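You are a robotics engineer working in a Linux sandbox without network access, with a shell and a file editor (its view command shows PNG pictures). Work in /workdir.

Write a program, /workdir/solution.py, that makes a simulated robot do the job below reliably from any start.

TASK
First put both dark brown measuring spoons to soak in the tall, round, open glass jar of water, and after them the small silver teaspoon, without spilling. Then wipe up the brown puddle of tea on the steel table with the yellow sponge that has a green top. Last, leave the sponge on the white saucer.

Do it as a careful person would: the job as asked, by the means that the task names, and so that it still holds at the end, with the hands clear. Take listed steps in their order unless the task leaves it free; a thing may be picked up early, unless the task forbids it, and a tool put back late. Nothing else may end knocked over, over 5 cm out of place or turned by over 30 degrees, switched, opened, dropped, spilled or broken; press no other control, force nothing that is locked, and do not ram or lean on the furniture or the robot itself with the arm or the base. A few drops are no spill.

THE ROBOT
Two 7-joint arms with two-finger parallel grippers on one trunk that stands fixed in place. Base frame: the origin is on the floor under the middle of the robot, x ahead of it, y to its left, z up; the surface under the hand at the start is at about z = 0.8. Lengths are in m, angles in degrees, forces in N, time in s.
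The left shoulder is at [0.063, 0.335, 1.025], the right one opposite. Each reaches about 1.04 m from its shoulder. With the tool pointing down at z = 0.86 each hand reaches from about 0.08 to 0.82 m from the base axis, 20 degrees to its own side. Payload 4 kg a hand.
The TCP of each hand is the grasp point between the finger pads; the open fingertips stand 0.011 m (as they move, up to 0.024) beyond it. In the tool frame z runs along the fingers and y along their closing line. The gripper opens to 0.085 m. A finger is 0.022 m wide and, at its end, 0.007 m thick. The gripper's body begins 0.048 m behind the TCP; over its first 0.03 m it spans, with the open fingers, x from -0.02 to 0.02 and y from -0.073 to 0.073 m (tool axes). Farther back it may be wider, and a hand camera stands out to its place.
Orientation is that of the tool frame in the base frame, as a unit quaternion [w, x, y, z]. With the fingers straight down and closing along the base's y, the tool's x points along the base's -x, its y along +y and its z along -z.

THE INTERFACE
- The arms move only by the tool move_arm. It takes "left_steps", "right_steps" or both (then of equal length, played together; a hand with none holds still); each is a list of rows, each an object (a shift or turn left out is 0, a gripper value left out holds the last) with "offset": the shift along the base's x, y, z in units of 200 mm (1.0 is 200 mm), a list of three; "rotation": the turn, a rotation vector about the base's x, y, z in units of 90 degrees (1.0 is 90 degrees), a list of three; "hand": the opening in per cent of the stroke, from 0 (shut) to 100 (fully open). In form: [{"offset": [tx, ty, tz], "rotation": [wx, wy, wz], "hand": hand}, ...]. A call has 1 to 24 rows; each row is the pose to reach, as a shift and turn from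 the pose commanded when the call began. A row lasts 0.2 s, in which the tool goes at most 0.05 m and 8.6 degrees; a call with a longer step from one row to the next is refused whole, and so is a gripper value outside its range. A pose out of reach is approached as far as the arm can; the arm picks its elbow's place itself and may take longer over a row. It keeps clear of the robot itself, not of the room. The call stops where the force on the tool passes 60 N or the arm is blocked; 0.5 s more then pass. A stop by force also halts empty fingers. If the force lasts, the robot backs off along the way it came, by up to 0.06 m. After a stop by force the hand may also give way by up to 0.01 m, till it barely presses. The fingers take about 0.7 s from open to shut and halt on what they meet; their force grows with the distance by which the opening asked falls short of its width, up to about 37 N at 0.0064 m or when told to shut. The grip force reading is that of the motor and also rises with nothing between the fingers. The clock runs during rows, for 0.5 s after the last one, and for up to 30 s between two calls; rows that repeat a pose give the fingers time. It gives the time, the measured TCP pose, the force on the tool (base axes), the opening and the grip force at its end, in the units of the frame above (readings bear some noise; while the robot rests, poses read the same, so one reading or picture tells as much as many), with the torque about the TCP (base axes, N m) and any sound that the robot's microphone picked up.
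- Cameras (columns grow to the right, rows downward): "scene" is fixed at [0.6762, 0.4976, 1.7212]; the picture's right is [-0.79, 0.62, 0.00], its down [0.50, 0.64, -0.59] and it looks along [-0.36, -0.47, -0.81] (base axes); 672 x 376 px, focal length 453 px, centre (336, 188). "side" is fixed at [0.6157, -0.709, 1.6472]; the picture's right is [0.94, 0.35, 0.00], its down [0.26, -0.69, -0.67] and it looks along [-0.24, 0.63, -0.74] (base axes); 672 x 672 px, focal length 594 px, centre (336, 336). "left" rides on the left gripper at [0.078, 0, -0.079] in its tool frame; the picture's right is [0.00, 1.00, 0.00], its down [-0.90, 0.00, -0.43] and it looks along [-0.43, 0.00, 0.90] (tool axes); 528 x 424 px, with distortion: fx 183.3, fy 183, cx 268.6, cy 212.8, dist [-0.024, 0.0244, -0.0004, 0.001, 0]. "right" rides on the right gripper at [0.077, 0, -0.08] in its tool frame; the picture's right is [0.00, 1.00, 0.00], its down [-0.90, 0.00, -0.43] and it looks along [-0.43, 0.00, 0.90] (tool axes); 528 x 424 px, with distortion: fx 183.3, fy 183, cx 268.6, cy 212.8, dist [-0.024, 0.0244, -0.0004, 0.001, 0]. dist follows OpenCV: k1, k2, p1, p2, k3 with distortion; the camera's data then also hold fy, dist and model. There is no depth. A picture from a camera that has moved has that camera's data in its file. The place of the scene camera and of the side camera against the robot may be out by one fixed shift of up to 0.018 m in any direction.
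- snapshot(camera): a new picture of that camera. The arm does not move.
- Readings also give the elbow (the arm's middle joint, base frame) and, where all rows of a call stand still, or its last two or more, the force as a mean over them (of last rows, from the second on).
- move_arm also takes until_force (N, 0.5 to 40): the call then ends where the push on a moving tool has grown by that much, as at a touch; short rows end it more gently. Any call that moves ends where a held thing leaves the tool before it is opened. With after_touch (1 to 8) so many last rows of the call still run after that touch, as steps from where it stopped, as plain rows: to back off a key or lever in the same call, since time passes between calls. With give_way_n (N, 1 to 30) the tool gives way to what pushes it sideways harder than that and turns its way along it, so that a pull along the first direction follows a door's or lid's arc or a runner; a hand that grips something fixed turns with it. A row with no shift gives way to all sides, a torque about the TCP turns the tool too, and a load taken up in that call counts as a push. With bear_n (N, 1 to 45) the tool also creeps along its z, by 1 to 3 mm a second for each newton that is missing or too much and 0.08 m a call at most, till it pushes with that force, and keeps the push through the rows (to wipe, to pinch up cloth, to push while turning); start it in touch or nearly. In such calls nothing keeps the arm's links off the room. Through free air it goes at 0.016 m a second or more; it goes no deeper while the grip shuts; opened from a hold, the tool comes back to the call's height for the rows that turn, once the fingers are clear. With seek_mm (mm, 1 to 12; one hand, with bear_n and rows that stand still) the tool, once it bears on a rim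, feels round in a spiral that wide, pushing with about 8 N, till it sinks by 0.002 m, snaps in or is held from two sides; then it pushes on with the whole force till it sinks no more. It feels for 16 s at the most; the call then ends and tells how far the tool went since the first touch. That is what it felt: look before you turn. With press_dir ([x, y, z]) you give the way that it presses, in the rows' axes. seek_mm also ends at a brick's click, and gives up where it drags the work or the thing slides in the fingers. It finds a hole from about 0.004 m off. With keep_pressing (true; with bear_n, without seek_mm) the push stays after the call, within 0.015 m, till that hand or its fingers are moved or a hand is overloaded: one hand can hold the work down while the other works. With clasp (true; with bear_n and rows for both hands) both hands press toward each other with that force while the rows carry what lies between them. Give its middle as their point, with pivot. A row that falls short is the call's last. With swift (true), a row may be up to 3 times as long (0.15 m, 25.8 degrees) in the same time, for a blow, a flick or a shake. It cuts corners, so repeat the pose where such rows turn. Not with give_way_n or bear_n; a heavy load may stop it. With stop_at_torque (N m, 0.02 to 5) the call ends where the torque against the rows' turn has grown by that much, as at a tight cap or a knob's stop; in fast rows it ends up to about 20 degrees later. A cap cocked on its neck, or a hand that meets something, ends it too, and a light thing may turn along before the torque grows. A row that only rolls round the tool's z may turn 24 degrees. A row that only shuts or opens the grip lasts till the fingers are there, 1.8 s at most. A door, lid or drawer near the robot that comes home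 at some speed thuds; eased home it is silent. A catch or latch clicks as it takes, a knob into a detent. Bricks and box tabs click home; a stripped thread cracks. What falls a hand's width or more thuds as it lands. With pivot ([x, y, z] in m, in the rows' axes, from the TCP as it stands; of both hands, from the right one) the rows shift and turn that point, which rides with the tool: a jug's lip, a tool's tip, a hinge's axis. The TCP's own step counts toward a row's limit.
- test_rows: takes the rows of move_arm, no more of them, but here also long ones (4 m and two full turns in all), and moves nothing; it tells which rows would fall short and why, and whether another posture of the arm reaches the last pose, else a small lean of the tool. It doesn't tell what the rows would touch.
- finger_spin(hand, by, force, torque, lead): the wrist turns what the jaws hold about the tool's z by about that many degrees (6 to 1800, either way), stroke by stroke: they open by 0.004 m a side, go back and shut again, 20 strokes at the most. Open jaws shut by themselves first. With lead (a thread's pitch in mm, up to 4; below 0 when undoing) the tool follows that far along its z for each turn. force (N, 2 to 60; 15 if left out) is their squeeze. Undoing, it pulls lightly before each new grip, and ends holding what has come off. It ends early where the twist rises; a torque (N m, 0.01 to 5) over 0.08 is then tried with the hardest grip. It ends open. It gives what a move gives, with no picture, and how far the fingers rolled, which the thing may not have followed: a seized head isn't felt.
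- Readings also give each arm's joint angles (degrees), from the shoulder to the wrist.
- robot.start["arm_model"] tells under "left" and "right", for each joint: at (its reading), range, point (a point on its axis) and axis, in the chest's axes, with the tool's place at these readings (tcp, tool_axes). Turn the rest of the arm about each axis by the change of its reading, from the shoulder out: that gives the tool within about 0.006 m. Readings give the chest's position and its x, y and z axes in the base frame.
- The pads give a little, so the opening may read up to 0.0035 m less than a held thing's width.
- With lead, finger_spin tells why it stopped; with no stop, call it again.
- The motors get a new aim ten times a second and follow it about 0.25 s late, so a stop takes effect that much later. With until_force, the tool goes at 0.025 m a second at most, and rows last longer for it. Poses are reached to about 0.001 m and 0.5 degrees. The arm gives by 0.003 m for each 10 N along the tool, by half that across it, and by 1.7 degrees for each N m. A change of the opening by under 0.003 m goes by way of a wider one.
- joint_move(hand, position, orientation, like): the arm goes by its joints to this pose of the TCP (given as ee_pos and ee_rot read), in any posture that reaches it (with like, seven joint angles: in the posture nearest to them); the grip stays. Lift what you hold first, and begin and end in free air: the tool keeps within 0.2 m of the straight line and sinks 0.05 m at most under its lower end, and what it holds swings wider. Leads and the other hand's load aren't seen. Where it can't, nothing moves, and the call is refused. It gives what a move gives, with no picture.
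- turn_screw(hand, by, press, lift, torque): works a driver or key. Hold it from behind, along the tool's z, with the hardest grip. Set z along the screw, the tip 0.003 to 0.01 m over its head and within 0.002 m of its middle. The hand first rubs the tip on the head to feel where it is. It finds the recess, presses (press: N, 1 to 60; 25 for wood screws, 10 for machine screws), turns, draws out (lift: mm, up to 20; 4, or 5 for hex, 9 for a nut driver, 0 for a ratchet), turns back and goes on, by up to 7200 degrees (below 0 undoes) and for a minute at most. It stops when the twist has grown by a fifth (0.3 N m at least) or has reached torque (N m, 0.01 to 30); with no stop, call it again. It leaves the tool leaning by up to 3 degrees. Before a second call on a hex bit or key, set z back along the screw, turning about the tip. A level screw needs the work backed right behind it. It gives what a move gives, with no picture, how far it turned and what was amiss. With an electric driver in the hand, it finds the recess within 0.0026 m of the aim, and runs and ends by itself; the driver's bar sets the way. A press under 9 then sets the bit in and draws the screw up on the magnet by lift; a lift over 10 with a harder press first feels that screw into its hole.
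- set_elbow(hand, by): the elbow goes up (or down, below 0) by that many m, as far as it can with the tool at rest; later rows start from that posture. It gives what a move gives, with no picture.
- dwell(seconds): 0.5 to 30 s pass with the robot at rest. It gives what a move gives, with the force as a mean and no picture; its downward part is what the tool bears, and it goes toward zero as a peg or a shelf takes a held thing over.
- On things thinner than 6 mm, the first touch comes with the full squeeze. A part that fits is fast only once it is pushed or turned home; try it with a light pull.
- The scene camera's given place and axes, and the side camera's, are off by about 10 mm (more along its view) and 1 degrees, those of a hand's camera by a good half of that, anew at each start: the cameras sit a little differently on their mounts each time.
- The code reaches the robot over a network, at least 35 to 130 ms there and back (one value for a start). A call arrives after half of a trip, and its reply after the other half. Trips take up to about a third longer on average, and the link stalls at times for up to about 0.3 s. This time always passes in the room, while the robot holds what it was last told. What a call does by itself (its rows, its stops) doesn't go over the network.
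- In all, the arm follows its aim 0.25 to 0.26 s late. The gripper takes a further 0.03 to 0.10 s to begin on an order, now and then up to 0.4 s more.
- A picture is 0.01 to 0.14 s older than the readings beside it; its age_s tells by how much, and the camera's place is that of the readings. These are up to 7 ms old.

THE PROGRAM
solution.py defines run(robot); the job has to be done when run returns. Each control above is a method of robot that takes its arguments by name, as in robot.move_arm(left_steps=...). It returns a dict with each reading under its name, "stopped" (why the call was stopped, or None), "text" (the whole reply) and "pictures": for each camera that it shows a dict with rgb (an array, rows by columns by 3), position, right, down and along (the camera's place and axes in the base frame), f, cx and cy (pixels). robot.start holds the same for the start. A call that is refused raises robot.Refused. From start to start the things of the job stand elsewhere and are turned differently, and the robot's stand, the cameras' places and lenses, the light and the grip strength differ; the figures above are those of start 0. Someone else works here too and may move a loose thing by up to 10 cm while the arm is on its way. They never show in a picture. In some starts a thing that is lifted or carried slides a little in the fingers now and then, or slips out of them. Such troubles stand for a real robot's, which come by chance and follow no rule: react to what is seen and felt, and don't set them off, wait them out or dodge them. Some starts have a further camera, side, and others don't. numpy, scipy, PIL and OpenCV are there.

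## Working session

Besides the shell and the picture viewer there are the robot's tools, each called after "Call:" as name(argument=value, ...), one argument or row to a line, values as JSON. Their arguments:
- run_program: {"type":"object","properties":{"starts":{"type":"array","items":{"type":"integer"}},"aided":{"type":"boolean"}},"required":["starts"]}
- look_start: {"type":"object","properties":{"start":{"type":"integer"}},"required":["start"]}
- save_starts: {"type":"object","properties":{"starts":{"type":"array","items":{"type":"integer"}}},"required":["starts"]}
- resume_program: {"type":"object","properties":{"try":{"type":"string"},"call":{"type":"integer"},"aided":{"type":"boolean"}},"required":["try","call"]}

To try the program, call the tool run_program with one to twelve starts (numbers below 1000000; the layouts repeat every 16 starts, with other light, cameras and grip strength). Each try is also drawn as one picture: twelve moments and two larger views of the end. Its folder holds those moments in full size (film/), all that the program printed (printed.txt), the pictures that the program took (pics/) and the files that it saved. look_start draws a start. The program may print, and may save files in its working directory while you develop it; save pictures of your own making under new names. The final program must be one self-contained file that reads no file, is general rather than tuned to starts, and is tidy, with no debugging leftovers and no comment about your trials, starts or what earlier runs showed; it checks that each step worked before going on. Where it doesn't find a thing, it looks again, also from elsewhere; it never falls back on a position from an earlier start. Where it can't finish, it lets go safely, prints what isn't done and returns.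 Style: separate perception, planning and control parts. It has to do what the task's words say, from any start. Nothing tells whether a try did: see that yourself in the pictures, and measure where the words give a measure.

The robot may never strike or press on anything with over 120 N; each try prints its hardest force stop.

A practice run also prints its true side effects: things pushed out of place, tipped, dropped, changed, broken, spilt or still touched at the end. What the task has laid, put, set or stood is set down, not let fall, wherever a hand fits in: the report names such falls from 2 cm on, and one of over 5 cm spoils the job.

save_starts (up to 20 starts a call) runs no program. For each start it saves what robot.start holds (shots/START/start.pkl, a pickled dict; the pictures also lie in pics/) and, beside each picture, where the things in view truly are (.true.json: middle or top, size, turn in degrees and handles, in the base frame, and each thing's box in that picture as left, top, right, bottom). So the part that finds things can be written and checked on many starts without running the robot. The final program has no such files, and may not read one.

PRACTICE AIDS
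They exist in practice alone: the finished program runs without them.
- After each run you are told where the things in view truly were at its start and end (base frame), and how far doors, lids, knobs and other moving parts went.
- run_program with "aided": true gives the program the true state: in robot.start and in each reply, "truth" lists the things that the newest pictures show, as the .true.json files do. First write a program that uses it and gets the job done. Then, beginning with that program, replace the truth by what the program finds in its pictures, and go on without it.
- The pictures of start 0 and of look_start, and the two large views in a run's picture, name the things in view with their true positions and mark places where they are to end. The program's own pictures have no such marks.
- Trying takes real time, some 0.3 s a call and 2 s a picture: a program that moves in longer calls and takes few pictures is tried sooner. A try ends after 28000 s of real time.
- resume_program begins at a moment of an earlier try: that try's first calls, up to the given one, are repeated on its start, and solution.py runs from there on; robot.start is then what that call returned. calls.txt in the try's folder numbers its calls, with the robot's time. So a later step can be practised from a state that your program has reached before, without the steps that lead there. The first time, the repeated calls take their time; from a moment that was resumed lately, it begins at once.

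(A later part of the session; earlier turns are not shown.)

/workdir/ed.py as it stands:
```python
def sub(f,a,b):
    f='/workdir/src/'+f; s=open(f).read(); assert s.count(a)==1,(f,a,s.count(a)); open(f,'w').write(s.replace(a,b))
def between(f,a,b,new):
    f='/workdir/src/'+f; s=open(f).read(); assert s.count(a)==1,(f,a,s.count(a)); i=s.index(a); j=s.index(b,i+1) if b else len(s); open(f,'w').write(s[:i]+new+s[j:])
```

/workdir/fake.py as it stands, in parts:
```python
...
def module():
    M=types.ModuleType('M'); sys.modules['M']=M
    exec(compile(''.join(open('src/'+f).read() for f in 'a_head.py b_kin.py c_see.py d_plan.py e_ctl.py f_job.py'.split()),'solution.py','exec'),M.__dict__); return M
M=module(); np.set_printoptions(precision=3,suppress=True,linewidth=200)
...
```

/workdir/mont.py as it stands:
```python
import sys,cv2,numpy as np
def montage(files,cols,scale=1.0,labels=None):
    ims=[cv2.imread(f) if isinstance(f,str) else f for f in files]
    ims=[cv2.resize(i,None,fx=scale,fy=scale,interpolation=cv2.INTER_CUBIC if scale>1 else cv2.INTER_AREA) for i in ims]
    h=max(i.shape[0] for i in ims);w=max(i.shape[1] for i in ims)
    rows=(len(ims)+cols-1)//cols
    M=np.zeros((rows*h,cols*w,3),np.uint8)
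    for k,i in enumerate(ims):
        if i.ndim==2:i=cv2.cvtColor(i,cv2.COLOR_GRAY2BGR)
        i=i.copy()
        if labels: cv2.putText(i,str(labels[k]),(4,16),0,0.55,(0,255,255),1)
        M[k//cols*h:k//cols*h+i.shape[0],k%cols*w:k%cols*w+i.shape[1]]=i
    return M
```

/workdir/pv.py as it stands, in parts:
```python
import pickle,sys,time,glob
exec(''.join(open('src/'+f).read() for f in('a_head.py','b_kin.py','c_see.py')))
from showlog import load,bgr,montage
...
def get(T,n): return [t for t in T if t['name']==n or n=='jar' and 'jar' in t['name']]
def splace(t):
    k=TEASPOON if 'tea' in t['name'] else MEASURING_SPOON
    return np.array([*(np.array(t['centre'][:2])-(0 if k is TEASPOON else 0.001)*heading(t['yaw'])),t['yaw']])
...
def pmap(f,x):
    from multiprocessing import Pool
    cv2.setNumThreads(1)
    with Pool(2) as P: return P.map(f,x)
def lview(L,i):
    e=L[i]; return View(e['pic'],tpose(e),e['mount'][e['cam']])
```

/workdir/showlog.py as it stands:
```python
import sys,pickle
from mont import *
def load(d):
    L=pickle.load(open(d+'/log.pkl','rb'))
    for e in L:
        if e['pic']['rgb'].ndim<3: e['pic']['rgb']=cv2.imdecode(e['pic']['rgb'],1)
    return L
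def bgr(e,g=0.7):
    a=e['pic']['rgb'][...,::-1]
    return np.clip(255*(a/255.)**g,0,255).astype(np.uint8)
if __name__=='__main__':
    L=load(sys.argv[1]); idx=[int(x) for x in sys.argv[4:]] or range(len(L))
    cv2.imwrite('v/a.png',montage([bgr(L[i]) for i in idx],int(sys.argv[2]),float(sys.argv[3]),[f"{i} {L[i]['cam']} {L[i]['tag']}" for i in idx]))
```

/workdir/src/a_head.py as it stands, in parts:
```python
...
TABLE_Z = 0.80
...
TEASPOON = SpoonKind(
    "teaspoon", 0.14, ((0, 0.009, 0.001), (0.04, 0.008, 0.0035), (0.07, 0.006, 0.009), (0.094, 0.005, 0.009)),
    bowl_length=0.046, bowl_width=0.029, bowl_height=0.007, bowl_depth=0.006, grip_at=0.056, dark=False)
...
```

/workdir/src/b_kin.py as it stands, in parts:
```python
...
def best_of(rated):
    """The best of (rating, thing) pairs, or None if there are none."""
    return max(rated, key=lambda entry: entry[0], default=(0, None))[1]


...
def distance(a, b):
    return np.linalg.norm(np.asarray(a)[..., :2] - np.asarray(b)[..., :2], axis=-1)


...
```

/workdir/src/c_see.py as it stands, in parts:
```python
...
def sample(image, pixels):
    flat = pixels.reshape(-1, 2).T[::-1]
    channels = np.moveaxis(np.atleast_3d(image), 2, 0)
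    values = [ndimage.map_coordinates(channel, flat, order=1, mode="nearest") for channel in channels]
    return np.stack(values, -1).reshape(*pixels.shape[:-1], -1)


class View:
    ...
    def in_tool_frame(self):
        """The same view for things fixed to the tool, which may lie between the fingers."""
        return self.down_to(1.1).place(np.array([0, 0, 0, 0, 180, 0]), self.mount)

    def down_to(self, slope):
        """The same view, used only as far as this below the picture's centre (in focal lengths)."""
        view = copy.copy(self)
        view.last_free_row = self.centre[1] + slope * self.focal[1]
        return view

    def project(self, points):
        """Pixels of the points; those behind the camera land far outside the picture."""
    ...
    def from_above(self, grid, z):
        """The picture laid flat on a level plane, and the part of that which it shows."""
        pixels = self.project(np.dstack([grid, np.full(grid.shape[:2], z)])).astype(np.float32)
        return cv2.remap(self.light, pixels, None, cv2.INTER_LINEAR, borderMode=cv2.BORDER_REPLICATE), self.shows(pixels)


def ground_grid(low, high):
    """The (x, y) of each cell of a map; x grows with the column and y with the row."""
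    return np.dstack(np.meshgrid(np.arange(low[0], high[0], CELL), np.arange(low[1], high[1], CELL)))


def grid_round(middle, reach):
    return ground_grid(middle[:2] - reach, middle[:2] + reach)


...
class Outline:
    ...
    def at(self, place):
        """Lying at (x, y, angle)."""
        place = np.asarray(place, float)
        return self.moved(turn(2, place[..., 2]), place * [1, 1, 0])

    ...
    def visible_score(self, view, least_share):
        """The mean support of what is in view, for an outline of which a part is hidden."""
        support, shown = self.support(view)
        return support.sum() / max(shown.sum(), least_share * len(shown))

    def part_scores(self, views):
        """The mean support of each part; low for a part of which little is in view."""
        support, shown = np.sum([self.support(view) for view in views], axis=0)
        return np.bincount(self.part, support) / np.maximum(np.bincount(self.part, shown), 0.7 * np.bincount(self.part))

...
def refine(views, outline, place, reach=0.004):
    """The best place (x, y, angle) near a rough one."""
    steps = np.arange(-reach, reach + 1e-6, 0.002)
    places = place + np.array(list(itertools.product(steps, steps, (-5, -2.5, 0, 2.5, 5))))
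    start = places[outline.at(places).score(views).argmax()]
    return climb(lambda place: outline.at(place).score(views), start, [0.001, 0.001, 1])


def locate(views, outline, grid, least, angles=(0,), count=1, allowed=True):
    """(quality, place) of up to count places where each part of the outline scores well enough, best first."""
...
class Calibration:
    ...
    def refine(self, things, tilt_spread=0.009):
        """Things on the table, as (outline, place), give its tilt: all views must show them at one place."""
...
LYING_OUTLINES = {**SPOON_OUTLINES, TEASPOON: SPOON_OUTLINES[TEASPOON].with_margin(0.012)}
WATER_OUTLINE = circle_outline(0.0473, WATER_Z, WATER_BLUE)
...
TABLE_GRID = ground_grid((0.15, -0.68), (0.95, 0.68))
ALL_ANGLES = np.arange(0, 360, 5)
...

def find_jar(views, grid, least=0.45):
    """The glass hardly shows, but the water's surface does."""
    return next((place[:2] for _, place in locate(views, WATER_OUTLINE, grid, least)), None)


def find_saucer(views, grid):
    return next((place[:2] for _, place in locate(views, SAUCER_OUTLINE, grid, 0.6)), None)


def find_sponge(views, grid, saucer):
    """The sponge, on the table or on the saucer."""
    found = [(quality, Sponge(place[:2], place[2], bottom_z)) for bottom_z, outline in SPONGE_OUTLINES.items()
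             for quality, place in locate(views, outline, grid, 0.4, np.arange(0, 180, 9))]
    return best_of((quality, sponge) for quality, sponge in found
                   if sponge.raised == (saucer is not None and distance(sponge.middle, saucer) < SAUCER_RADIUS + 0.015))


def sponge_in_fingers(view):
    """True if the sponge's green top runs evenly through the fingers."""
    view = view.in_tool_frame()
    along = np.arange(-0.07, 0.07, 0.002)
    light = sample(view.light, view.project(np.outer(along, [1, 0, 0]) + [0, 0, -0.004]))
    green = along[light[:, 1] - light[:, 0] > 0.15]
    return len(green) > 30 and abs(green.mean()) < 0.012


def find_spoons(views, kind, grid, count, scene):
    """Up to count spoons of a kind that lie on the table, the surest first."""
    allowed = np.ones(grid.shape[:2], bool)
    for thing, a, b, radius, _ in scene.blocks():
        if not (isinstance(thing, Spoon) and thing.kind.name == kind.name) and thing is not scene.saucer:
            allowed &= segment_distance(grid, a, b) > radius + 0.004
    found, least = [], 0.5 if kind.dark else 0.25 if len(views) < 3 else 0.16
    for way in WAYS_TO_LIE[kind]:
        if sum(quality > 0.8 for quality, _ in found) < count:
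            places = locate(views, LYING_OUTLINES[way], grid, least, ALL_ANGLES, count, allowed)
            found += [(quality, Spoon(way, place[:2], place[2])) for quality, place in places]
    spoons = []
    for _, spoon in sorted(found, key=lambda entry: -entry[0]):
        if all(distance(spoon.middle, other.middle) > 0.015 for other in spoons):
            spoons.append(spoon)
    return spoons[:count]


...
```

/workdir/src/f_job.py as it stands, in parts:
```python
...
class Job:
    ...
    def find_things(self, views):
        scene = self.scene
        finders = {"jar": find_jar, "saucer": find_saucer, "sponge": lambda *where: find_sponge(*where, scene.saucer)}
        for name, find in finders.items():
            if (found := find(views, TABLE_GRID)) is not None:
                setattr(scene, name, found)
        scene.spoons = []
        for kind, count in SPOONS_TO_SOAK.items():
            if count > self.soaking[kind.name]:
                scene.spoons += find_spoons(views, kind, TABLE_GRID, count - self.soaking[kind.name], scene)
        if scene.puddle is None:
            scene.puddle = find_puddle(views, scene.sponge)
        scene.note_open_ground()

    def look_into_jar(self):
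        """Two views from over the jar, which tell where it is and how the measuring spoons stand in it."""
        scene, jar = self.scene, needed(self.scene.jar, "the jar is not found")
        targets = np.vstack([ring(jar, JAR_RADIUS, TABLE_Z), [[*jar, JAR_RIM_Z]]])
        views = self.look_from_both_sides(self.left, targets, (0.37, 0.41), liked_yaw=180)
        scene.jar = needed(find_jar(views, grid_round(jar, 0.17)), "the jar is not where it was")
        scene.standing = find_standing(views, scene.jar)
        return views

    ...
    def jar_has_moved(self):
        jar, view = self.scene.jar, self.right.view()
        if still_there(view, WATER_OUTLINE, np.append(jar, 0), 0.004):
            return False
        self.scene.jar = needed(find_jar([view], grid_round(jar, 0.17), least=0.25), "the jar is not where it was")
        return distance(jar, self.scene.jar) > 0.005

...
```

```bash
cd /workdir; for s in 10 14 18 20; do echo == $s; grep -v truth runs/014_start$s/dbg.txt | grep -B14 SETBACK | cut -c1-230; done
```

```text
== 10
    find_standing [[[-0.012 0.032 0.843 ] [ 0.004 -0.044 0.9942]], [[ 0.016 0.024 0.821] [ 0.028 -0.04 0.978]]] (4.3s)
   187.7 look_at_spoon  l 19   p[0.4312, 0.3688, 0.9604] q[24, 16, 38, 108, -11, 60, -72] F[0.4, 0.6, 0.1] w0.0287 g0.1  
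  pic 29 left look_at_spoon
    locate [[0.402, [ 0.4347 0.4326 97.1216]]] (1.0s)
    find_spoons [teaspoon[ 0.4347  0.4326 97.1216]] (1.0s)
    spoon_grasp Grasp(pose=array([ 0.4364, 0.4188, 0.8235, 277.1216, 0. , 0. ]), opening=np.float64(0.023933333333333334)) (0.0s)
   190.4 straddle       l  5   p[0.4377, 0.4189, 0.8633] q[12, 27, 35, 114, -22, 45, -62] F[0.6, 0.3, -0.6] w0.0243 g0.0  
   192.8 straddle       l  9 U p[0.4358, 0.4181, 0.8304] q[10, 31, 32, 116, -25, 39, -58] F[-0.5, 0.2, 0.3] w0.0243 g0.0  
   195.1 straddle       l 14 U p[0.4364, 0.4177, 0.824] q[9, 32, 32, 116, -26, 39, -58] F[0.0, -0.1, -0.1] w0.0243 g0.0 stopped in row 9 (left hand): the force on the tool changed by as much as was as 
  pic 30 left straddle
    still_there True (0.1s)
   196.4 pinch          l  3   p[0.436, 0.4189, 0.8249] q[9, 32, 32, 116, -26, 39, -58] F[0.1, -0.4, 0.7] w0.0243 g0.1  
   197.6 pinch          l  1   p[0.436, 0.4189, 0.825] q[9, 32, 32, 116, -26, 39, -58] F[1.3, 0.7, 0.9] w0.0073 g37.0  
   199.3 pinch          l  6   p[0.4366, 0.4185, 0.8744] q[12, 26, 36, 113, -21, 47, -62] F[-0.4, -0.6, 0.1] w0.0002 g27.4  
SETBACK the left arm did not arrive: what it held slipped out
   200.1 clear_hands    l  5   p[0.4365, 0.4185, 0.8741] q[12, 26, 36, 113, -21, 47, -62] F[-0.4, 0.2, 0.5] w0.0002 g26.2 stopped in row 2 (left hand): the held thing left the tool; the commanded pose i 
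SETBACK the left arm did not arrive: stopped in row 2 (left hand): the held thing left the tool; the commanded pose is now the measured one
== 14
   257.9 pick_sponge    r 15   p[0.258, -0.053, 0.9592] q[33, 12, -25, 112, 6, 58, -61] F[-0.1, 1.0, -1.2] w0.0852 g0.1  
  pic 36 right pick_sponge
    locate [[0.866, [ 0.3462 -0.0582 29.1332]]] (0.3s)
    locate [[0.560, [ 0.3447 -0.0582 28.129 ]]] (0.3s)
    find_sponge Sponge(middle=array([ 0.3462, -0.0582]), angle=np.float64(29.13324965792024), bottom_z=0.8) (0.6s)
    sponge_grasp Grasp(pose=array([ 0.3462, -0.0582, 0.828 , -150.8668, 0. , 0. ]), opening=0.085) (0.0s)
   260.4 pick_sponge    r  6   p[0.3476, -0.0585, 0.8715] q[24, 28, -26, 110, 16, 46, -30] F[0.1, -0.4, -0.6] w0.0852 g0.0  
  pic 37 right pick_sponge
    still_there True (0.1s)
   263.3 pick_sponge    r 11 U p[0.3458, -0.0581, 0.8287] q[27, 32, -23, 113, 20, 38, -33] F[0.0, 0.4, 0.8] w0.0852 g0.0  
   264.5 pick_sponge    r  1   p[0.3462, -0.0578, 0.8307] q[27, 32, -23, 113, 20, 39, -33] F[-1.0, 0.6, 4.1] w0.0492 g6.5  
   266.0 pick_sponge    r  5   p[0.3459, -0.0583, 0.869] q[25, 28, -25, 111, 16, 45, -30] F[0.3, -0.1, -0.2] w0.0486 g5.6  
  pic 38 right check_sponge_held
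    sponge_in_fingers False (0.0s)
SETBACK the sponge does not sit well in the fingers
--
   320.1 pick_sponge    r 14   p[0.2815, -0.1069, 0.9599] q[25, 8, -22, 116, 3, 57, -19] F[-0.3, -0.5, 0.1] w0.0854 g0.1  
  pic 46 right pick_sponge
    locate [[0.879, [ 0.3467 -0.0581 29.4892]]] (0.2s)
    locate [[0.630, [ 0.3458 -0.059 28.6898]]] (0.2s)
    find_sponge Sponge(middle=array([ 0.3467, -0.0581]), angle=np.float64(29.48920905314438), bottom_z=0.8) (0.3s)
    sponge_grasp Grasp(pose=array([ 0.3467, -0.0581, 0.828 , -150.5108, 0. , 0. ]), opening=0.085) (0.0s)
   322.0 pick_sponge    r  5   p[0.3478, -0.0577, 0.8742] q[30, 26, -18, 110, 11, 46, -25] F[-0.1, -0.8, -0.1] w0.0854 g0.0  
  pic 47 right pick_sponge
    still_there True (0.1s)
   325.2 pick_sponge    r 12 U p[0.3472, -0.059, 0.8282] q[31, 31, -16, 113, 14, 37, -27] F[-0.4, 0.3, -0.4] w0.0854 g0.1  
   326.9 pick_sponge    r  1   p[0.3477, -0.0585, 0.83] q[31, 31, -16, 113, 14, 38, -27] F[-0.4, -0.1, 4.6] w0.0477 g6.9  
   328.4 pick_sponge    r  5   p[0.3467, -0.0588, 0.868] q[30, 26, -18, 111, 12, 44, -25] F[0.2, -0.2, -0.3] w0.0477 g5.4  
  pic 48 right check_sponge_held
    sponge_in_fingers False (0.0s)
SETBACK the sponge does not sit well in the fingers
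== 18
    locate [[0.415, [ 0.4164 0.4547 269.5084]]] (1.2s)
    find_spoons [teaspoon[  0.4164   0.4547 269.5084]] (1.3s)
    spoon_grasp Grasp(pose=array([ 0.4165, 0.4687, 0.8235, 89.5084, 0. , 0. ]), opening=np.float64(0.023933333333333334)) (0.0s)
   209.5 straddle       l 10   p[0.4155, 0.4692, 0.861] q[-13, 24, 12, 115, -8, 41, 120] F[0.1, 0.3, -0.5] w0.0238 g0.2  
   210.7 straddle       l  3   p[0.4171, 0.4683, 0.864] q[-13, 24, 12, 114, -7, 42, 119] F[-0.2, 0.5, 0.5] w0.0238 g0.1  
   213.2 straddle       l 10 U p[0.4165, 0.4686, 0.8285] q[-14, 29, 10, 116, -8, 36, 120] F[1.3, 0.5, -0.4] w0.0238 g0.0  
   215.3 straddle       l 12 U p[0.4164, 0.4686, 0.8241] q[-14, 29, 10, 117, -8, 35, 120] F[0.2, -0.2, 0.0] w0.0238 g0.1 stopped in row 8 (left hand): the force on the tool changed by as much as was as 
  pic 30 left straddle
    still_there False (0.1s)
   217.4 pick_spoon     l  6   p[0.4157, 0.4696, 0.8739] q[-13, 23, 11, 114, -6, 44, 118] F[-0.4, -0.5, 1.4] w0.0238 g0.1  
   219.1 look_at_spoon  l  5   p[0.4111, 0.5223, 0.9604] q[-19, 18, 13, 102, -4, 60, 123] F[0.2, -0.2, 0.1] w0.0238 g0.1  
  pic 31 left look_at_spoon
    locate [] (1.0s)
    find_spoons [] (1.0s)
SETBACK the teaspoon is not where it was
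== 20
   161.9 dip_spoon      l 15 U p[0.6032, 0.043, 1.051] q[20, 36, 25, 116, -116, 78, -42] F[0.5, -0.4, -0.4] w0.02 g24.2  
   165.5 dip_spoon      l 15 U p[0.604, 0.0438, 0.9891] q[19, 45, 23, 117, -120, 84, -34] F[0.4, 0.1, 0.5] w0.02 g23.5  
  pic 26 right jar_has_moved
    still_there True (0.1s)
   166.7 dip_spoon      l  1   p[0.6041, 0.0438, 0.9891] q[19, 45, 23, 117, -120, 84, -34] F[-0.4, -1.0, -0.3] w0.029 g0.0  
   168.9 dip_spoon      l  8   p[0.6041, 0.0437, 1.0693] q[20, 34, 25, 115, -115, 78, -45] F[0.0, 0.3, 1.1] w0.029 g0.1  
   171.5 park           r 10   p[0.4504, -0.4218, 1.1298] q[-6, 12, 10, 78, -2, 90, 1] F[-0.5, 0.1, -0.1] w0.0852 g0.0  
   175.1 look_from_both l 14   p[0.5673, 0.0666, 1.0844] q[32, 40, 36, 50, -40, 101, -82] F[-0.5, -0.2, -1.1] w0.0287 g0.2  
   178.4 look_from_both l 14   p[0.5318, 0.0897, 1.091] q[41, 32, 29, 58, -15, 94, -17] F[-0.2, -0.5, 0.1] w0.0292 g0.0  
  pic 27 left look_from_both_sides
   180.2 look_from_both l  5   p[0.5118, 0.003, 1.0892] q[47, 37, 27, 49, -16, 98, -27] F[-0.1, -0.2, -0.6] w0.0292 g0.2  
  pic 28 left look_from_both_sides
    locate [] (0.4s)
    find_jar None (0.4s)
SETBACK the jar is not where it was
--
   274.2 dip_spoon      l 14 U p[0.6196, 0.0657, 1.0413] q[17, 33, 16, 122, -127, 68, -27] F[-0.6, 0.5, -0.1] w0.0074 g23.6  
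   277.6 dip_spoon      l 14 U p[0.6207, 0.0663, 0.9851] q[16, 41, 15, 123, -131, 74, -20] F[-0.3, 0.8, -0.6] w0.0074 g23.5  
  pic 42 right jar_has_moved
    still_there True (0.1s)
   278.7 dip_spoon      l  1   p[0.6206, 0.0662, 0.9855] q[16, 41, 15, 123, -131, 74, -19] F[0.1, -1.2, 0.3] w0.0169 g0.0  
   280.9 dip_spoon      l  8   p[0.6196, 0.0656, 1.0652] q[17, 29, 17, 120, -125, 65, -30] F[-0.9, 0.0, 0.8] w0.0169 g0.0  
   283.6 park           r 10   p[0.4497, -0.4218, 1.1294] q[2, 12, 20, 78, -4, 91, 3] F[0.1, -0.3, 0.4] w0.0852 g0.1  
   286.8 look_from_both l 13   p[0.5771, 0.0808, 1.0777] q[15, 44, 21, 50, -51, 105, -68] F[-0.4, -0.3, -0.2] w0.0169 g0.1  
   290.0 look_from_both l 13   p[0.5327, 0.0952, 1.0909] q[39, 31, 25, 58, -13, 93, -18] F[0.1, -0.6, -0.3] w0.0169 g0.0  
  pic 43 left look_from_both_sides
   291.7 look_from_both l  5   p[0.5072, -0.0007, 1.0894] q[47, 36, 24, 50, -13, 96, -29] F[0.4, 0.5, -0.1] w0.0169 g0.1  
  pic 44 left look_from_both_sides
    locate [] (0.4s)
    find_jar None (0.4s)
SETBACK the jar is not where it was
```

```bash
cd /workdir && python - <<'EOF'
from showlog import *
P=[(14,38),(14,48),(14,58),(18,29),(18,30),(18,31),(20,27),(20,28),(20,43)]
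ims=[];lab=[]
for s,i in P:
    L=load(f'runs/014_start{s}'); ims.append(bgr(L[i],1.0)); lab.append(f"{s}:{i} {L[i]['tag']}")
cv2.imwrite('v/a.png',montage(ims,3,0.9,lab))
EOF
grep -A1 -E "pic (29|30|31|3[2-9]) " runs/014_start18/dbg.txt | grep -E "pic|truth" | cut -c1-400; grep -n -E "sponge_in_f|check_sponge_held" runs/014_start14/dbg.txt
```

```text
  pic 29 left look_at_spoon
    truth [('measu', [0.752, 0.332, 0.891], 125.0, 73), ('glass', [0.726, 0.331, 0.882], -95.0, 0), ('measu', [0.73, 0.319, 0.888], 154.0, 64), ('teasp', [0.416, 0.455, 0.807], -89.0, 0), ('spong', [0.348, -0.073, 0.816], None, None), ('sauce', [0.375, -0.381, 0.81], -90.0, 0)]
  pic 30 left straddle
    truth [('measu', [0.752, 0.332, 0.891], 125.0, 73), ('glass', [0.726, 0.331, 0.882], -95.0, 0), ('measu', [0.73, 0.319, 0.888], 154.0, 64), ('teasp', [0.368, 0.472, 0.807], -94.0, 18), ('spong', [0.348, -0.073, 0.816], None, None), ('sauce', [0.375, -0.381, 0.81], -90.0, 0)]
  pic 31 left look_at_spoon
    truth [('measu', [0.752, 0.332, 0.891], 125.0, 73), ('glass', [0.726, 0.331, 0.882], -95.0, 0), ('measu', [0.73, 0.319, 0.888], 154.0, 64), ('teasp', [0.368, 0.472, 0.807], -94.0, 18), ('spong', [0.348, -0.073, 0.816], None, None), ('sauce', [0.375, -0.381, 0.81], -90.0, 0)]
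  pic 32 right sweep
  pic 33 right sweep
  pic 34 right sweep
  pic 35 left sweep
  pic 36 left sweep
  pic 37 left sweep
  pic 38 left sweep
  pic 39 left look_from_both_sides
    truth [('measu', [0.752, 0.332, 0.891], 125.0, 73), ('glass', [0.726, 0.331, 0.882], -95.0, 0), ('measu', [0.73, 0.319, 0.888], 154.0, 64), ('teasp', [0.368, 0.472, 0.807], -94.0, 18), ('spong', [0.348, -0.073, 0.816], None, None), ('sauce', [0.375, -0.381, 0.81], -90.0, 0)]
201:  pic 38 right check_sponge_held
203:    sponge_in_fingers False (0.0s)
251:  pic 48 right check_sponge_held
253:    sponge_in_fingers False (0.0s)
301:  pic 58 right check_sponge_held
303:    sponge_in_fingers True (0.0s)
311:  pic 59 right check_sponge_held
313:    sponge_in_fingers True (0.0s)
```

View /workdir/v/a.png

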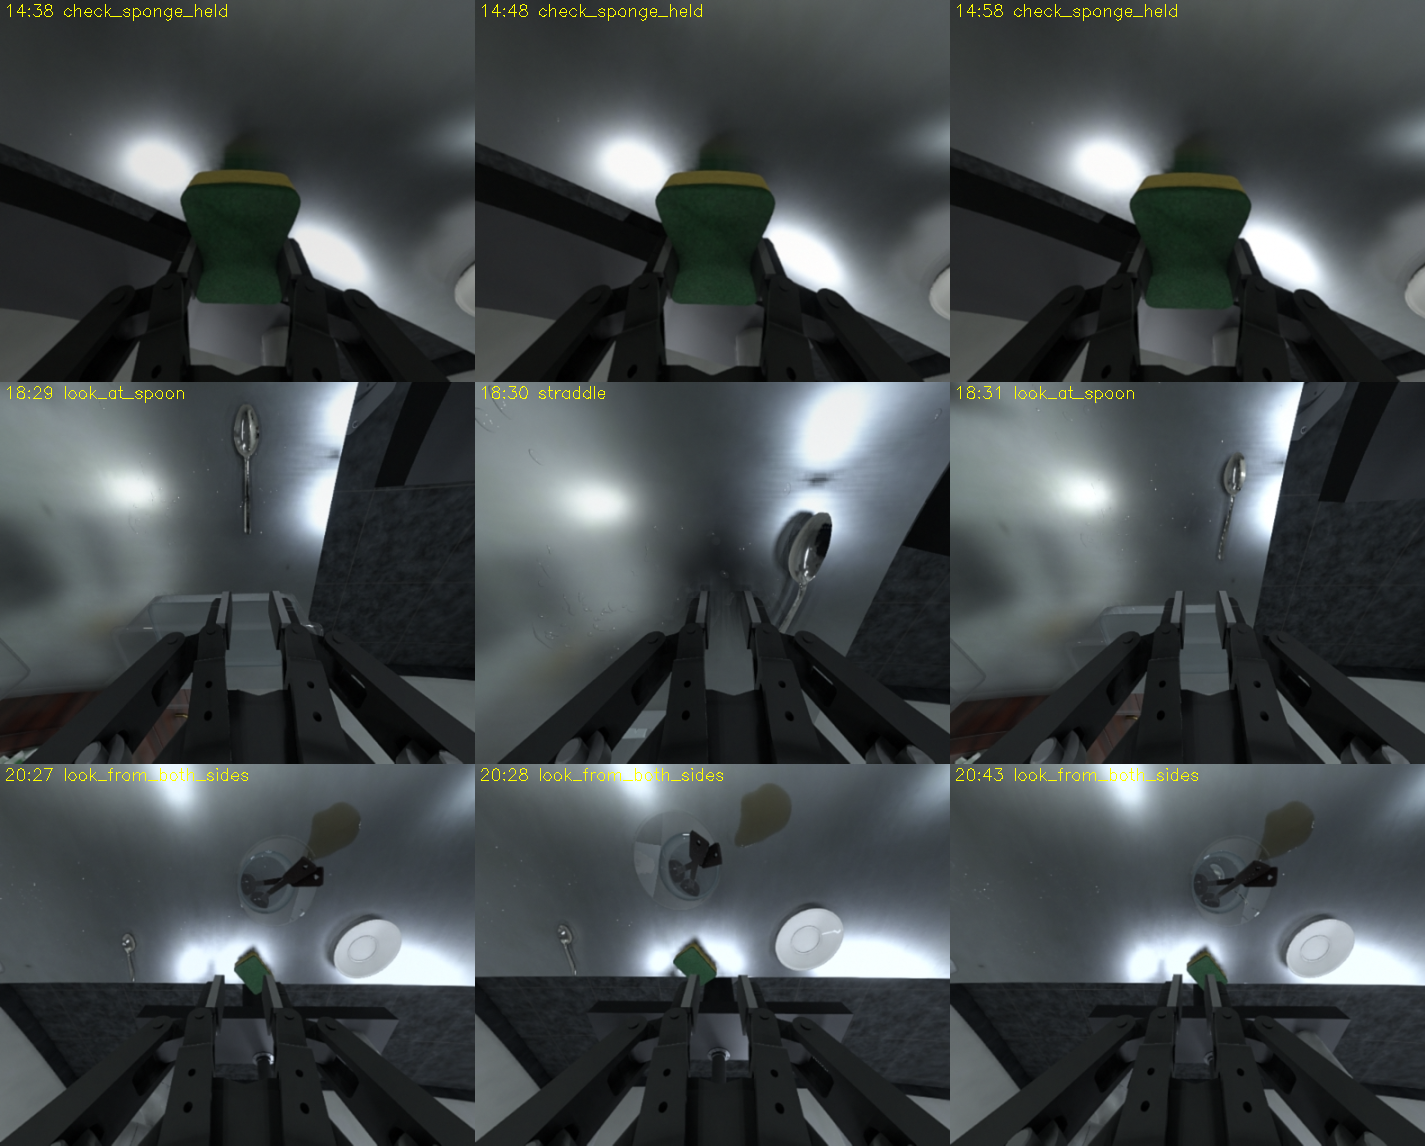

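```bash
cd /workdir && cat > t12.py <<'EOF'
from pv import *
def one(d):
    L=load(d); out=[]
    for i,e in enumerate(L):
        if e['tag']=='check_sponge_held':
            view=lview(L,i).in_tool_frame(); along = np.arange(-0.07, 0.07, 0.002)
            light = sample(view.light, view.project(np.outer(along, [1, 0, 0]) + [0, 0, -0.004]))
            g=light[:,1]-light[:,0]
            out.append(f"{d[5:]:12} {i:3} "+''.join(' .123456789#'[int(np.clip(x*10+1,0,11))] for x in g)+f' {sponge_in_fingers(lview(L,i))}')
    return out
for o in pmap(one,sorted(glob.glob('runs/01[34]*'))): print('\n'.join(o))
EOF
python t12.py
```

```text
013_start0    40 ................2334434433444444443444444333444444444444444443  22.... True
013_start0    41 ................1333333333333433333333333333344344344433433433      .. True
013_start1    38 ................1343333433444443444433443334444444444444444444  .11... True
013_start1    39 ................1333333333333333333333333333334334344433333333       . True
013_start2    38 ..............133444444444444444444444444344444444455544444444   32211 True
013_start2    39 ................2333333333334434333333443333444444444434343344      .. True
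013_start3    38     ......     2334444444444444444344444434444444444444444434.  211... True
013_start3    39 ...............33333344443333343333334333333434333333433333331    .... True
013_start5    40 ................2444444444444444443444444444444444434444444344   221.. True
013_start5    41 .................333343444343333333333433333333333333433333334      .  True
013_start6    40 .............244444444544444444434444433444444444444443444444   3211.. True
013_start6    41 ............1334433344444344444333444333344344443333433433333    ..... True
013_start8    36 ................14444445554555444444444444444444444444444444441  .3221 True
013_start8    37 ....1..........112333444444444444333334444333444444333333333342     .. True
013_start9    38 ...............24444444444444444433344444444444444434434443342  33211. True
013_start9    39 ................2333344433344334433333333333334344333333333333  ...... True
014_start10   51 ..................34444444444444443334444434444444443444434434.   21.. True
014_start10   52 ..................223333333333333333333333333333333333333333331        True
014_start12   40 ................13344444443444444444444444444444444544444444542  .2221 True
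014_start12   41 .................1233333333344344443334444334444444444444443341        True
014_start13   44 11111111111111111454444555555444554444444444444445544444444444.  32211 True
014_start13   45 11111111111111111344444444444444444444444444444444434444434444.  ..... True
014_start14   38 .................1344444433444444444444344444444454444444444442   4332 False
014_start14   48 .................2343444434444444443434443444444444444444444441   4322 False
014_start14   58 ..............134444443344444444434334443344444444444444444443   34321 True
014_start14   59 ..............133333333333333333333333333334434444444443333443         True
014_start15   36 .................233333333333444433333333433344444444444443344.  11... True
014_start15   37 .................123323332333333333333333333333333333333333333         True
014_start16   34 ...1......1.....2344444444445444444444445444444455455554544444.  3211. True
014_start16   35 .......1.1....111333434433434444444444444434444444444444344344.   .... True
014_start17   38 ...............23444444434444444444434444344444444444444444444   3211. True
014_start17   39 ...............13333333333433333333333333334433443343433433333       . True
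014_start18   52 .................2344444444444454444444444444444445454544444444   2111 True
014_start18   53 ..................233333333333343333443443333444434444444434434      . True
014_start19   38 .................333444444444444443344444444444444433343434343  221... True
014_start19   39 ................1333333444344334433334433334343343333333333333     ... True
014_start20   56   .  ... ..   133334334444344444333343333333444344333433333332  111... True
014_start20   57 ................1333333333333333333333333333333333333333323332       . True
014_start21   40 .................244444444444444444444444444444444433444444343  11.... True
014_start21   41 .................133334444444433343334433333434444433343333333   ..... True
014_start23   38 ........111.11123444444444444444444444444444544454455544444443  3321.. True
014_start23   39 ................1333333333344334333333343334443444444444333443  ...... True
```

```bash
cd /workdir && cat > t13.py <<'EOF'
from pv import *
def one(d):
    L=load(d); out=[]
    for i in range(len(L)-1):
        a,b=L[i],L[i+1]
        if a['cam']==b['cam']=='left' and a['tag']==b['tag']=='look_from_both_sides':
            V=[lview(L,i),lview(L,i+1)]; j=np.array(get(a['truth'],'jar')[0]['centre'][:2])
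            R=locate(V,WATER_OUTLINE,grid_round(j,0.17),0,count=3)
            out.append(' '.join(f'{q:.2f}@{distance(p,j)*1000:.0f}' for q,p in R[:2]))
    o2=[]
    for i,e in enumerate(L):
        if e['tag']=='jar_has_moved':
            v=lview(L,i); j=np.array(get(e['truth'],'jar')[0]['centre'][:2]); p=refine([v],WATER_OUTLINE,np.append(j,0))
            o2.append(f'{WATER_OUTLINE.at(p).visible_score(v,0.3):.2f}@{distance(p,j)*1000:.0f}')
    return f"{d[5:]:12} "+' | '.join(out)+'   R '+' '.join(o2)
print('\n'.join(pmap(one,sorted(glob.glob('runs/01[234]*')))))
EOF
python t13.py
```

```text
012_start11  0.60@0 0.29@208 | 0.59@0 0.24@154 | 0.66@1 0.18@84   R 0.87@0 0.87@0 0.74@0 0.67@1 0.66@1 0.58@1 0.61@1 0.51@3
012_start2   0.63@0 0.24@120 | 0.65@0 0.31@162 | 0.56@0 0.28@112   R 0.76@1 0.61@2 0.61@1 0.59@1 0.52@2 0.57@1 0.56@2 0.50@2
012_start4   0.71@0 0.15@127 | 0.59@1 0.18@74 | 0.65@0 0.21@55   R 0.80@1 0.81@0 0.68@1 0.71@1 0.69@2 0.71@1 0.66@1
012_start7   0.52@1 0.19@99 | 0.50@0 0.16@133 | 0.46@0 0.24@147   R 0.70@0 0.69@0 0.58@0 0.52@1 0.56@1 0.46@1 0.51@2 0.50@2
013_start0   0.64@0 0.18@80 | 0.49@0 0.20@76 | 0.53@0 0.20@73   R 0.77@0 0.78@1 0.60@1 0.59@1 0.60@1 0.55@2 0.51@2 0.49@2 0.43@2
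013_start1   0.71@1 0.32@153 | 0.57@0 0.27@106 | 0.55@0 0.27@105   R 0.82@0 0.83@0 0.72@0 0.77@1 0.79@1 0.52@0 0.59@1 0.52@1
013_start2   0.60@1 0.22@120 | 0.71@0 0.25@121 | 0.73@0 0.22@107   R 0.77@0 0.62@1 0.58@2 0.57@1 0.39@3 0.56@0 0.52@1 0.52@1
013_start3   0.66@1 0.17@108 | 0.58@0 0.21@105 | 0.71@0 0.20@102   R 0.74@1 0.73@0 0.54@1 0.63@1 0.63@1 0.54@2 0.51@1 0.41@1
013_start5   0.65@0 0.13@141 | 0.52@1 0.17@76 | 0.50@0 0.13@59   R 0.69@0 0.57@1 0.60@2 0.63@1 0.61@1 0.62@2 0.57@1 0.54@2 0.51@2
013_start6   0.68@0 0.19@105 | 0.65@0 0.22@106 | 0.64@0 0.20@107   R 0.70@0 0.69@0 0.61@1 0.54@0 0.57@1 0.37@1 0.48@1 0.45@1 0.48@1
013_start8   0.68@0 0.18@133 | 0.51@0 0.18@160 | 0.56@1 0.20@135   R 0.66@0 0.68@0 0.44@2 0.52@0 0.44@0 0.54@1 0.51@1
013_start9   0.68@0 0.15@101 | 0.55@1 0.11@102 | 0.59@0 0.14@104   R 0.75@1 0.74@1 0.63@1 0.57@2 0.57@0 0.41@0 0.49@2 0.45@1
014_start10  0.66@0 0.18@54 | 0.54@0 0.22@57 | 0.55@1 0.23@54 | 0.66@0 0.21@55   R 0.75@1 0.74@1 0.60@1 0.69@1 0.69@1 0.67@1 0.66@2 0.65@1 0.62@1
014_start12  0.65@0 0.22@56 | 0.65@0 0.29@57 | 0.62@1 0.19@57   R 0.81@1 0.79@1 0.64@1 0.71@1 0.69@2 0.70@2 0.61@1 0.60@2 0.50@1
014_start13  0.64@0 0.15@137 | 0.57@0 0.22@119 | 0.58@0 0.11@54   R 0.73@1 0.73@1 0.73@1 0.70@1 0.59@1 0.61@1 0.63@0 0.44@0 0.50@2 0.53@2
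014_start14  0.62@0 0.13@139 | 0.54@0 0.18@78 | 0.67@1 0.17@70   R 0.83@1 0.82@1 0.61@1 0.68@1 0.66@1 0.66@1 0.69@1 0.57@1
014_start15  0.62@0 0.20@50 | 0.49@0 0.13@52 | 0.50@0 0.18@53   R 0.84@1 0.64@1 0.62@1 0.59@2 0.60@1 0.52@2 0.54@1
014_start16  0.65@1 0.17@109 | 0.49@0 0.20@110 | 0.51@1 0.21@104   R 0.78@1 0.58@1 0.58@0 0.48@1 0.48@1 0.47@2
014_start17  0.62@0 0.17@58 | 0.64@1 0.31@151 | 0.59@0 0.31@150   R 0.81@1 0.83@1 0.69@0 0.75@0 0.78@0 0.62@1 0.63@1 0.58@1
014_start18  0.64@0 0.28@163 | 0.68@0 0.25@124 | 0.61@0 0.25@119 | 0.66@1 0.24@121   R 0.77@0 0.76@0 0.65@1 0.60@0 0.62@1 0.63@2 0.49@2 0.52@2 0.45@1
014_start19  0.66@0 0.14@58 | 0.67@0 0.13@119 | 0.70@0 0.16@81   R 0.79@1 0.76@1 0.55@1 0.67@0 0.63@1 0.51@1 0.56@2 0.48@2
014_start20  0.68@1 0.15@76 | 0.41@1 0.21@55 | 0.57@0 0.16@129 | 0.41@1 0.14@65 | 0.55@1 0.17@51   R 0.74@0 0.75@1 0.58@0 0.67@1 0.67@2 0.59@1 0.55@2 0.56@1
014_start21  0.68@0 0.17@138 | 0.56@0 0.20@81 | 0.61@0 0.19@74   R 0.69@1 0.70@1 0.56@0 0.63@1 0.65@1 0.55@2 0.51@3 0.50@2 0.37@2
014_start23  0.61@1 0.23@101 | 0.47@0 0.22@147 | 0.50@1 0.40@207   R 0.79@1 0.78@0 0.64@1 0.58@1 0.61@1 0.53@1 0.56@2 0.53@2
```

```bash
cd /workdir && python - <<'EOF'
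from ed import *
between('c_see.py','def find_jar(','def find_saucer','''def find_jar(views, grid, last_place):
    """The glass hardly shows, but the water's surface does; less of it will do where the jar was last seen."""
    rated = [(quality + 0.18 * (last_place is not None and distance(place, last_place) < 0.01), place[:2])
             for quality, place in locate(views, WATER_OUTLINE, grid, 0.2, count=2)]
    return best_of(entry for entry in rated if entry[0] > 0.43)


''')
between('c_see.py','def sponge_in_fingers(','def find_spoons','''def sponge_in_fingers(view):
    """True if the sponge's green top runs evenly through the fingers."""
    view = view.in_tool_frame()
    along = 0.002 * np.arange(-35, 36)
    light = sample(view.light, view.project(np.outer(along, [1, 0, 0]) + [0, 0, 0.002]))
    stretches, _ = ndimage.label(light[:, 1] - light[:, 0] > 0.15)
    green = along[(stretches == stretches[35]) & (stretches > 0)]
    return len(green) > 30 and abs(green.mean()) < 0.016


''')
between('f_job.py','        finders = {"jar"','        scene.spoons = []','''        if (jar := find_jar(views, TABLE_GRID, scene.jar)) is not None:
            scene.jar = jar
        if (saucer := find_saucer(views, TABLE_GRID)) is not None:
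            scene.saucer = saucer
        scene.sponge = find_sponge(views, TABLE_GRID, scene.saucer) or scene.sponge
''')
sub('f_job.py','find_jar(views, grid_round(jar, 0.17))','find_jar(views, grid_round(jar, 0.17), jar)')
sub('f_job.py','grid_round(jar, 0.17), least=0.25)','grid_round(jar, 0.17), jar)')
EOF
cat > t14.py <<'EOF'
from pv import *
def one(d):
    L=load(d); out=[]
    for i,e in enumerate(L):
        if e['tag']=='check_sponge_held': out.append('S' if sponge_in_fingers(lview(L,i)) else 'MISS')
        if e['tag']=='look_at_spoon' and e['scene'] and not [s for s in e['scene']['spoons'] if 'meas' in s['kind']]:
            t=get(e['truth'],'teaspoon')
            if not t: continue
            p=splace(t[0]); v=lview(L,i); o=LYING_OUTLINES[TEASPOON]; q=refine([v],o,p)
            R=locate([v],o,grid_round(p,0.22),0,ALL_ANGLES,3)
            out.append(f"{i} tilt{t[0]['tilt']} {o.at(q).part_scores([v]).round(2)} "+' '.join(f'{a:.2f}@{distance(b,p)*1000:.0f}' for a,b in R))
    return f"{d[5:]:12} "+' | '.join(out)
print('\n'.join(pmap(one,sorted(glob.glob('runs/01[234]*')))))
EOF
python t14.py
```

```text
012_start11  29 tilt0 [0.51 0.55 0.51] 0.51@0 0.10@101 | 31 tilt5 [0.37 0.49 0.58] 0.37@2 0.16@227 0.12@100 | S | S
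012_start2   27 tilt0 [0.42 0.57 0.56] 0.42@2 0.10@177 0.09@116 | 36 tilt3 [0.45 0.45 0.48] 0.45@2 0.20@195 0.19@213 | S
012_start4   27 tilt0 [0.48 0.44 0.57] 0.44@1 0.09@232 | S | S
012_start7   29 tilt0 [0.45 0.38 0.37] 0.37@2 0.06@133 | S | S
013_start0   29 tilt0 [0.44 0.56 0.38] 0.38@1 0.11@131 0.05@121 | S | S
013_start1   29 tilt0 [0.48 0.5  0.43] 0.43@1 0.02@220 | S | S
013_start2   27 tilt0 [0.41 0.54 0.57] 0.41@3 0.10@176 0.09@115 | S | S
013_start3   29 tilt0 [0.51 0.43 0.49] 0.43@2 | S | S
013_start5   31 tilt0 [0.39 0.47 0.42] 0.39@2 0.12@173 0.09@183 | S | S
013_start6   29 tilt0 [0.39 0.48 0.58] 0.39@1 0.04@125 | S | S
013_start8   27 tilt0 [0.42 0.59 0.6 ] 0.42@2 0.21@86 0.13@154 | S | S
013_start9   29 tilt0 [0.44 0.43 0.4 ] 0.40@0 0.05@228 0.03@174 | S | S
014_start10  29 tilt0 [0.4  0.59 0.45] 0.40@1 0.04@176 0.04@140 | 40 tilt13 [0.49 0.59 0.58] 0.49@0 0.01@203 | S | S
014_start12  29 tilt0 [0.39 0.55 0.54] 0.39@2 0.09@119 0.01@167 | S | S
014_start13  33 tilt0 [0.49 0.53 0.58] 0.49@1 0.19@191 0.03@165 | 35 tilt0 [0.34 0.32 0.49] 0.31@1 0.02@169 | S | S
014_start14  29 tilt0 [0.5  0.46 0.52] 0.46@1 0.17@198 0.08@108 | S | S | S | S
014_start15  27 tilt0 [0.38 0.37 0.37] 0.34@1 0.15@157 0.04@131 | S | S
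014_start16  25 tilt0 [0.44 0.58 0.51] 0.44@1 0.10@131 0.10@135 | S | S
014_start17  29 tilt0 [0.5  0.46 0.33] 0.33@1 | S | S
014_start18  29 tilt0 [0.47 0.41 0.52] 0.41@1 0.18@120 0.09@133 | 31 tilt18 [0.32 0.28 0.52] 0.28@1 0.10@146 0.09@83 | 41 tilt18 [0.42 0.5  0.6 ] 0.42@1 0.15@177 0.13@168 | S | S
014_start19  29 tilt0 [0.47 0.51 0.55] 0.47@2 0.13@169 | S | S
014_start20  38 tilt0 [0.46 0.53 0.59] 0.46@1 0.07@117 0.06@131 | S | S
014_start21  29 tilt0 [0.38 0.49 0.43] 0.38@2 0.13@173 0.03@159 | S | S
014_start23  29 tilt0 [0.44 0.47 0.37] 0.38@1 0.09@179 0.06@204 | S | S
```

```bash
cd /workdir && cat > t15.py <<'EOF'
from pv import *
def flat(v,mid):
    l,sh=v.down_to(1.2).from_above(ground_grid(mid-0.11,mid+0.11),TABLE_Z); im=np.clip(np.exp(l)-12,0,255)[...,::-1]
    im=np.clip(im*120/np.median(im),0,255).astype(np.uint8)
    return cv2.resize(im[:88,:88],None,fx=2,fy=2,interpolation=cv2.INTER_CUBIC)
def one(d):
    L=load(d); idx=[i for i,e in enumerate(L) if e['cam']=='right' and e['tag']=='look_from_both_sides']
    mid=L[idx[-1]]['scene']['puddle'].mean(0); b=[i for i,e in enumerate(L) if e['cam']=='right' and e['tag']=='sweep'][1]
    return [flat(lview(L,b),mid),flat(lview(L,idx[-1]),mid)],f'{d[5:].replace("_start"," ")} x{len(idx)//2}'
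R=pmap(one,sorted(sum((glob.glob(a) for a in sys.argv[1:]),[])))
cv2.imwrite('v/a.png',montage(sum((r[0] for r in R),[]),8,1.0,[l for r in R for l in (r[1],'')]))
EOF
python t15.py 'runs/01[34]*'
```

```text
(no output)
```

View /workdir/v/a.png

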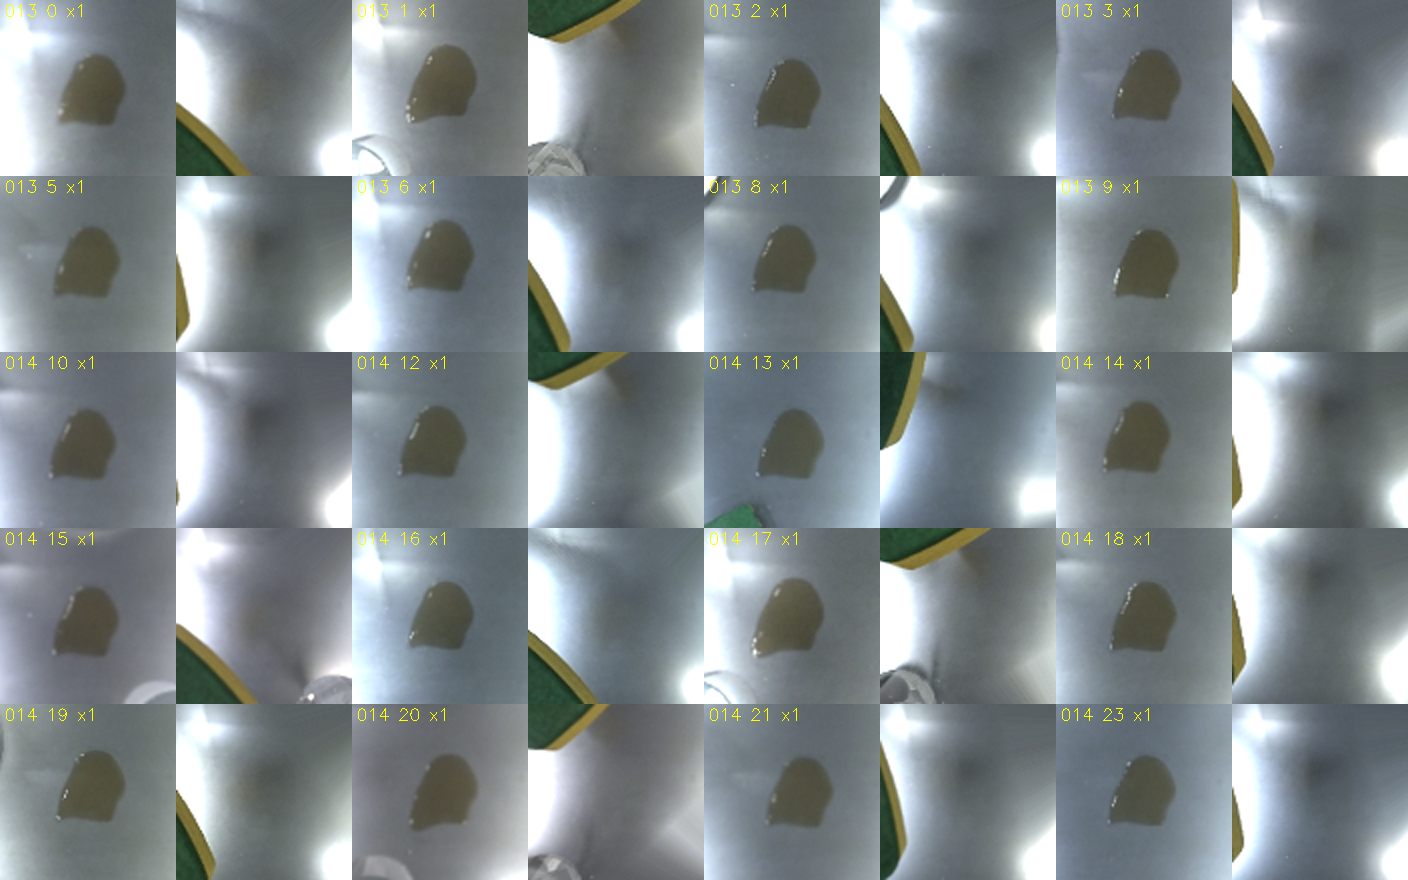

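```bash
cd /workdir && ls runs/014_start16/film runs/014_start16/pics | head -30; python - <<'EOF'
from pv import *
def flat(v,mid):
    l,sh=v.down_to(0.1).from_above(ground_grid(mid-0.11,mid+0.11),TABLE_Z)
    l=cv2.GaussianBlur(l,(0,0),1); g=l.mean(2,keepdims=True); c=l-g; c-=np.median(c[sh],0) if sh.any() else 0
    im=np.clip(128+(g-np.median(g))*60+c*1200,0,255)[...,::-1].astype(np.uint8)*sh[...,None]
    return cv2.resize(im[:88,:88],None,fx=2,fy=2,interpolation=cv2.INTER_CUBIC)
ims=[];lab=[]
for d in('013_start0','014_start15','014_start16','014_start17','013_start9'):
    L=load('runs/'+d); idx=[i for i,e in enumerate(L) if e['cam']=='right'][-6:]; mid=L[-1]['scene']['puddle'].mean(0)
    for i in idx: ims.append(flat(lview(L,i),mid)); lab.append(f"{i} {L[i]['tag'][:12]}")
cv2.imwrite('v/a.png',montage(ims,6,1.0,lab))
EOF
```

```text
runs/014_start16/film:
00_0s.png
01_21s.png
02_64s.png
03_85s.png
04_107s.png
05_121s.png
06_145s.png
07_162s.png
08_202s.png
09_240s.png
10_270s.png
11_315s.png

runs/014_start16/pics:
000_left.json
000_left.png
000_right.json
000_right.png
000_scene.json
000_scene.png
000_side.json
000_side.png
002_right.json
002_right.png
006_right.json
006_right.png
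009_right.json
009_right.png
012_left.json
```

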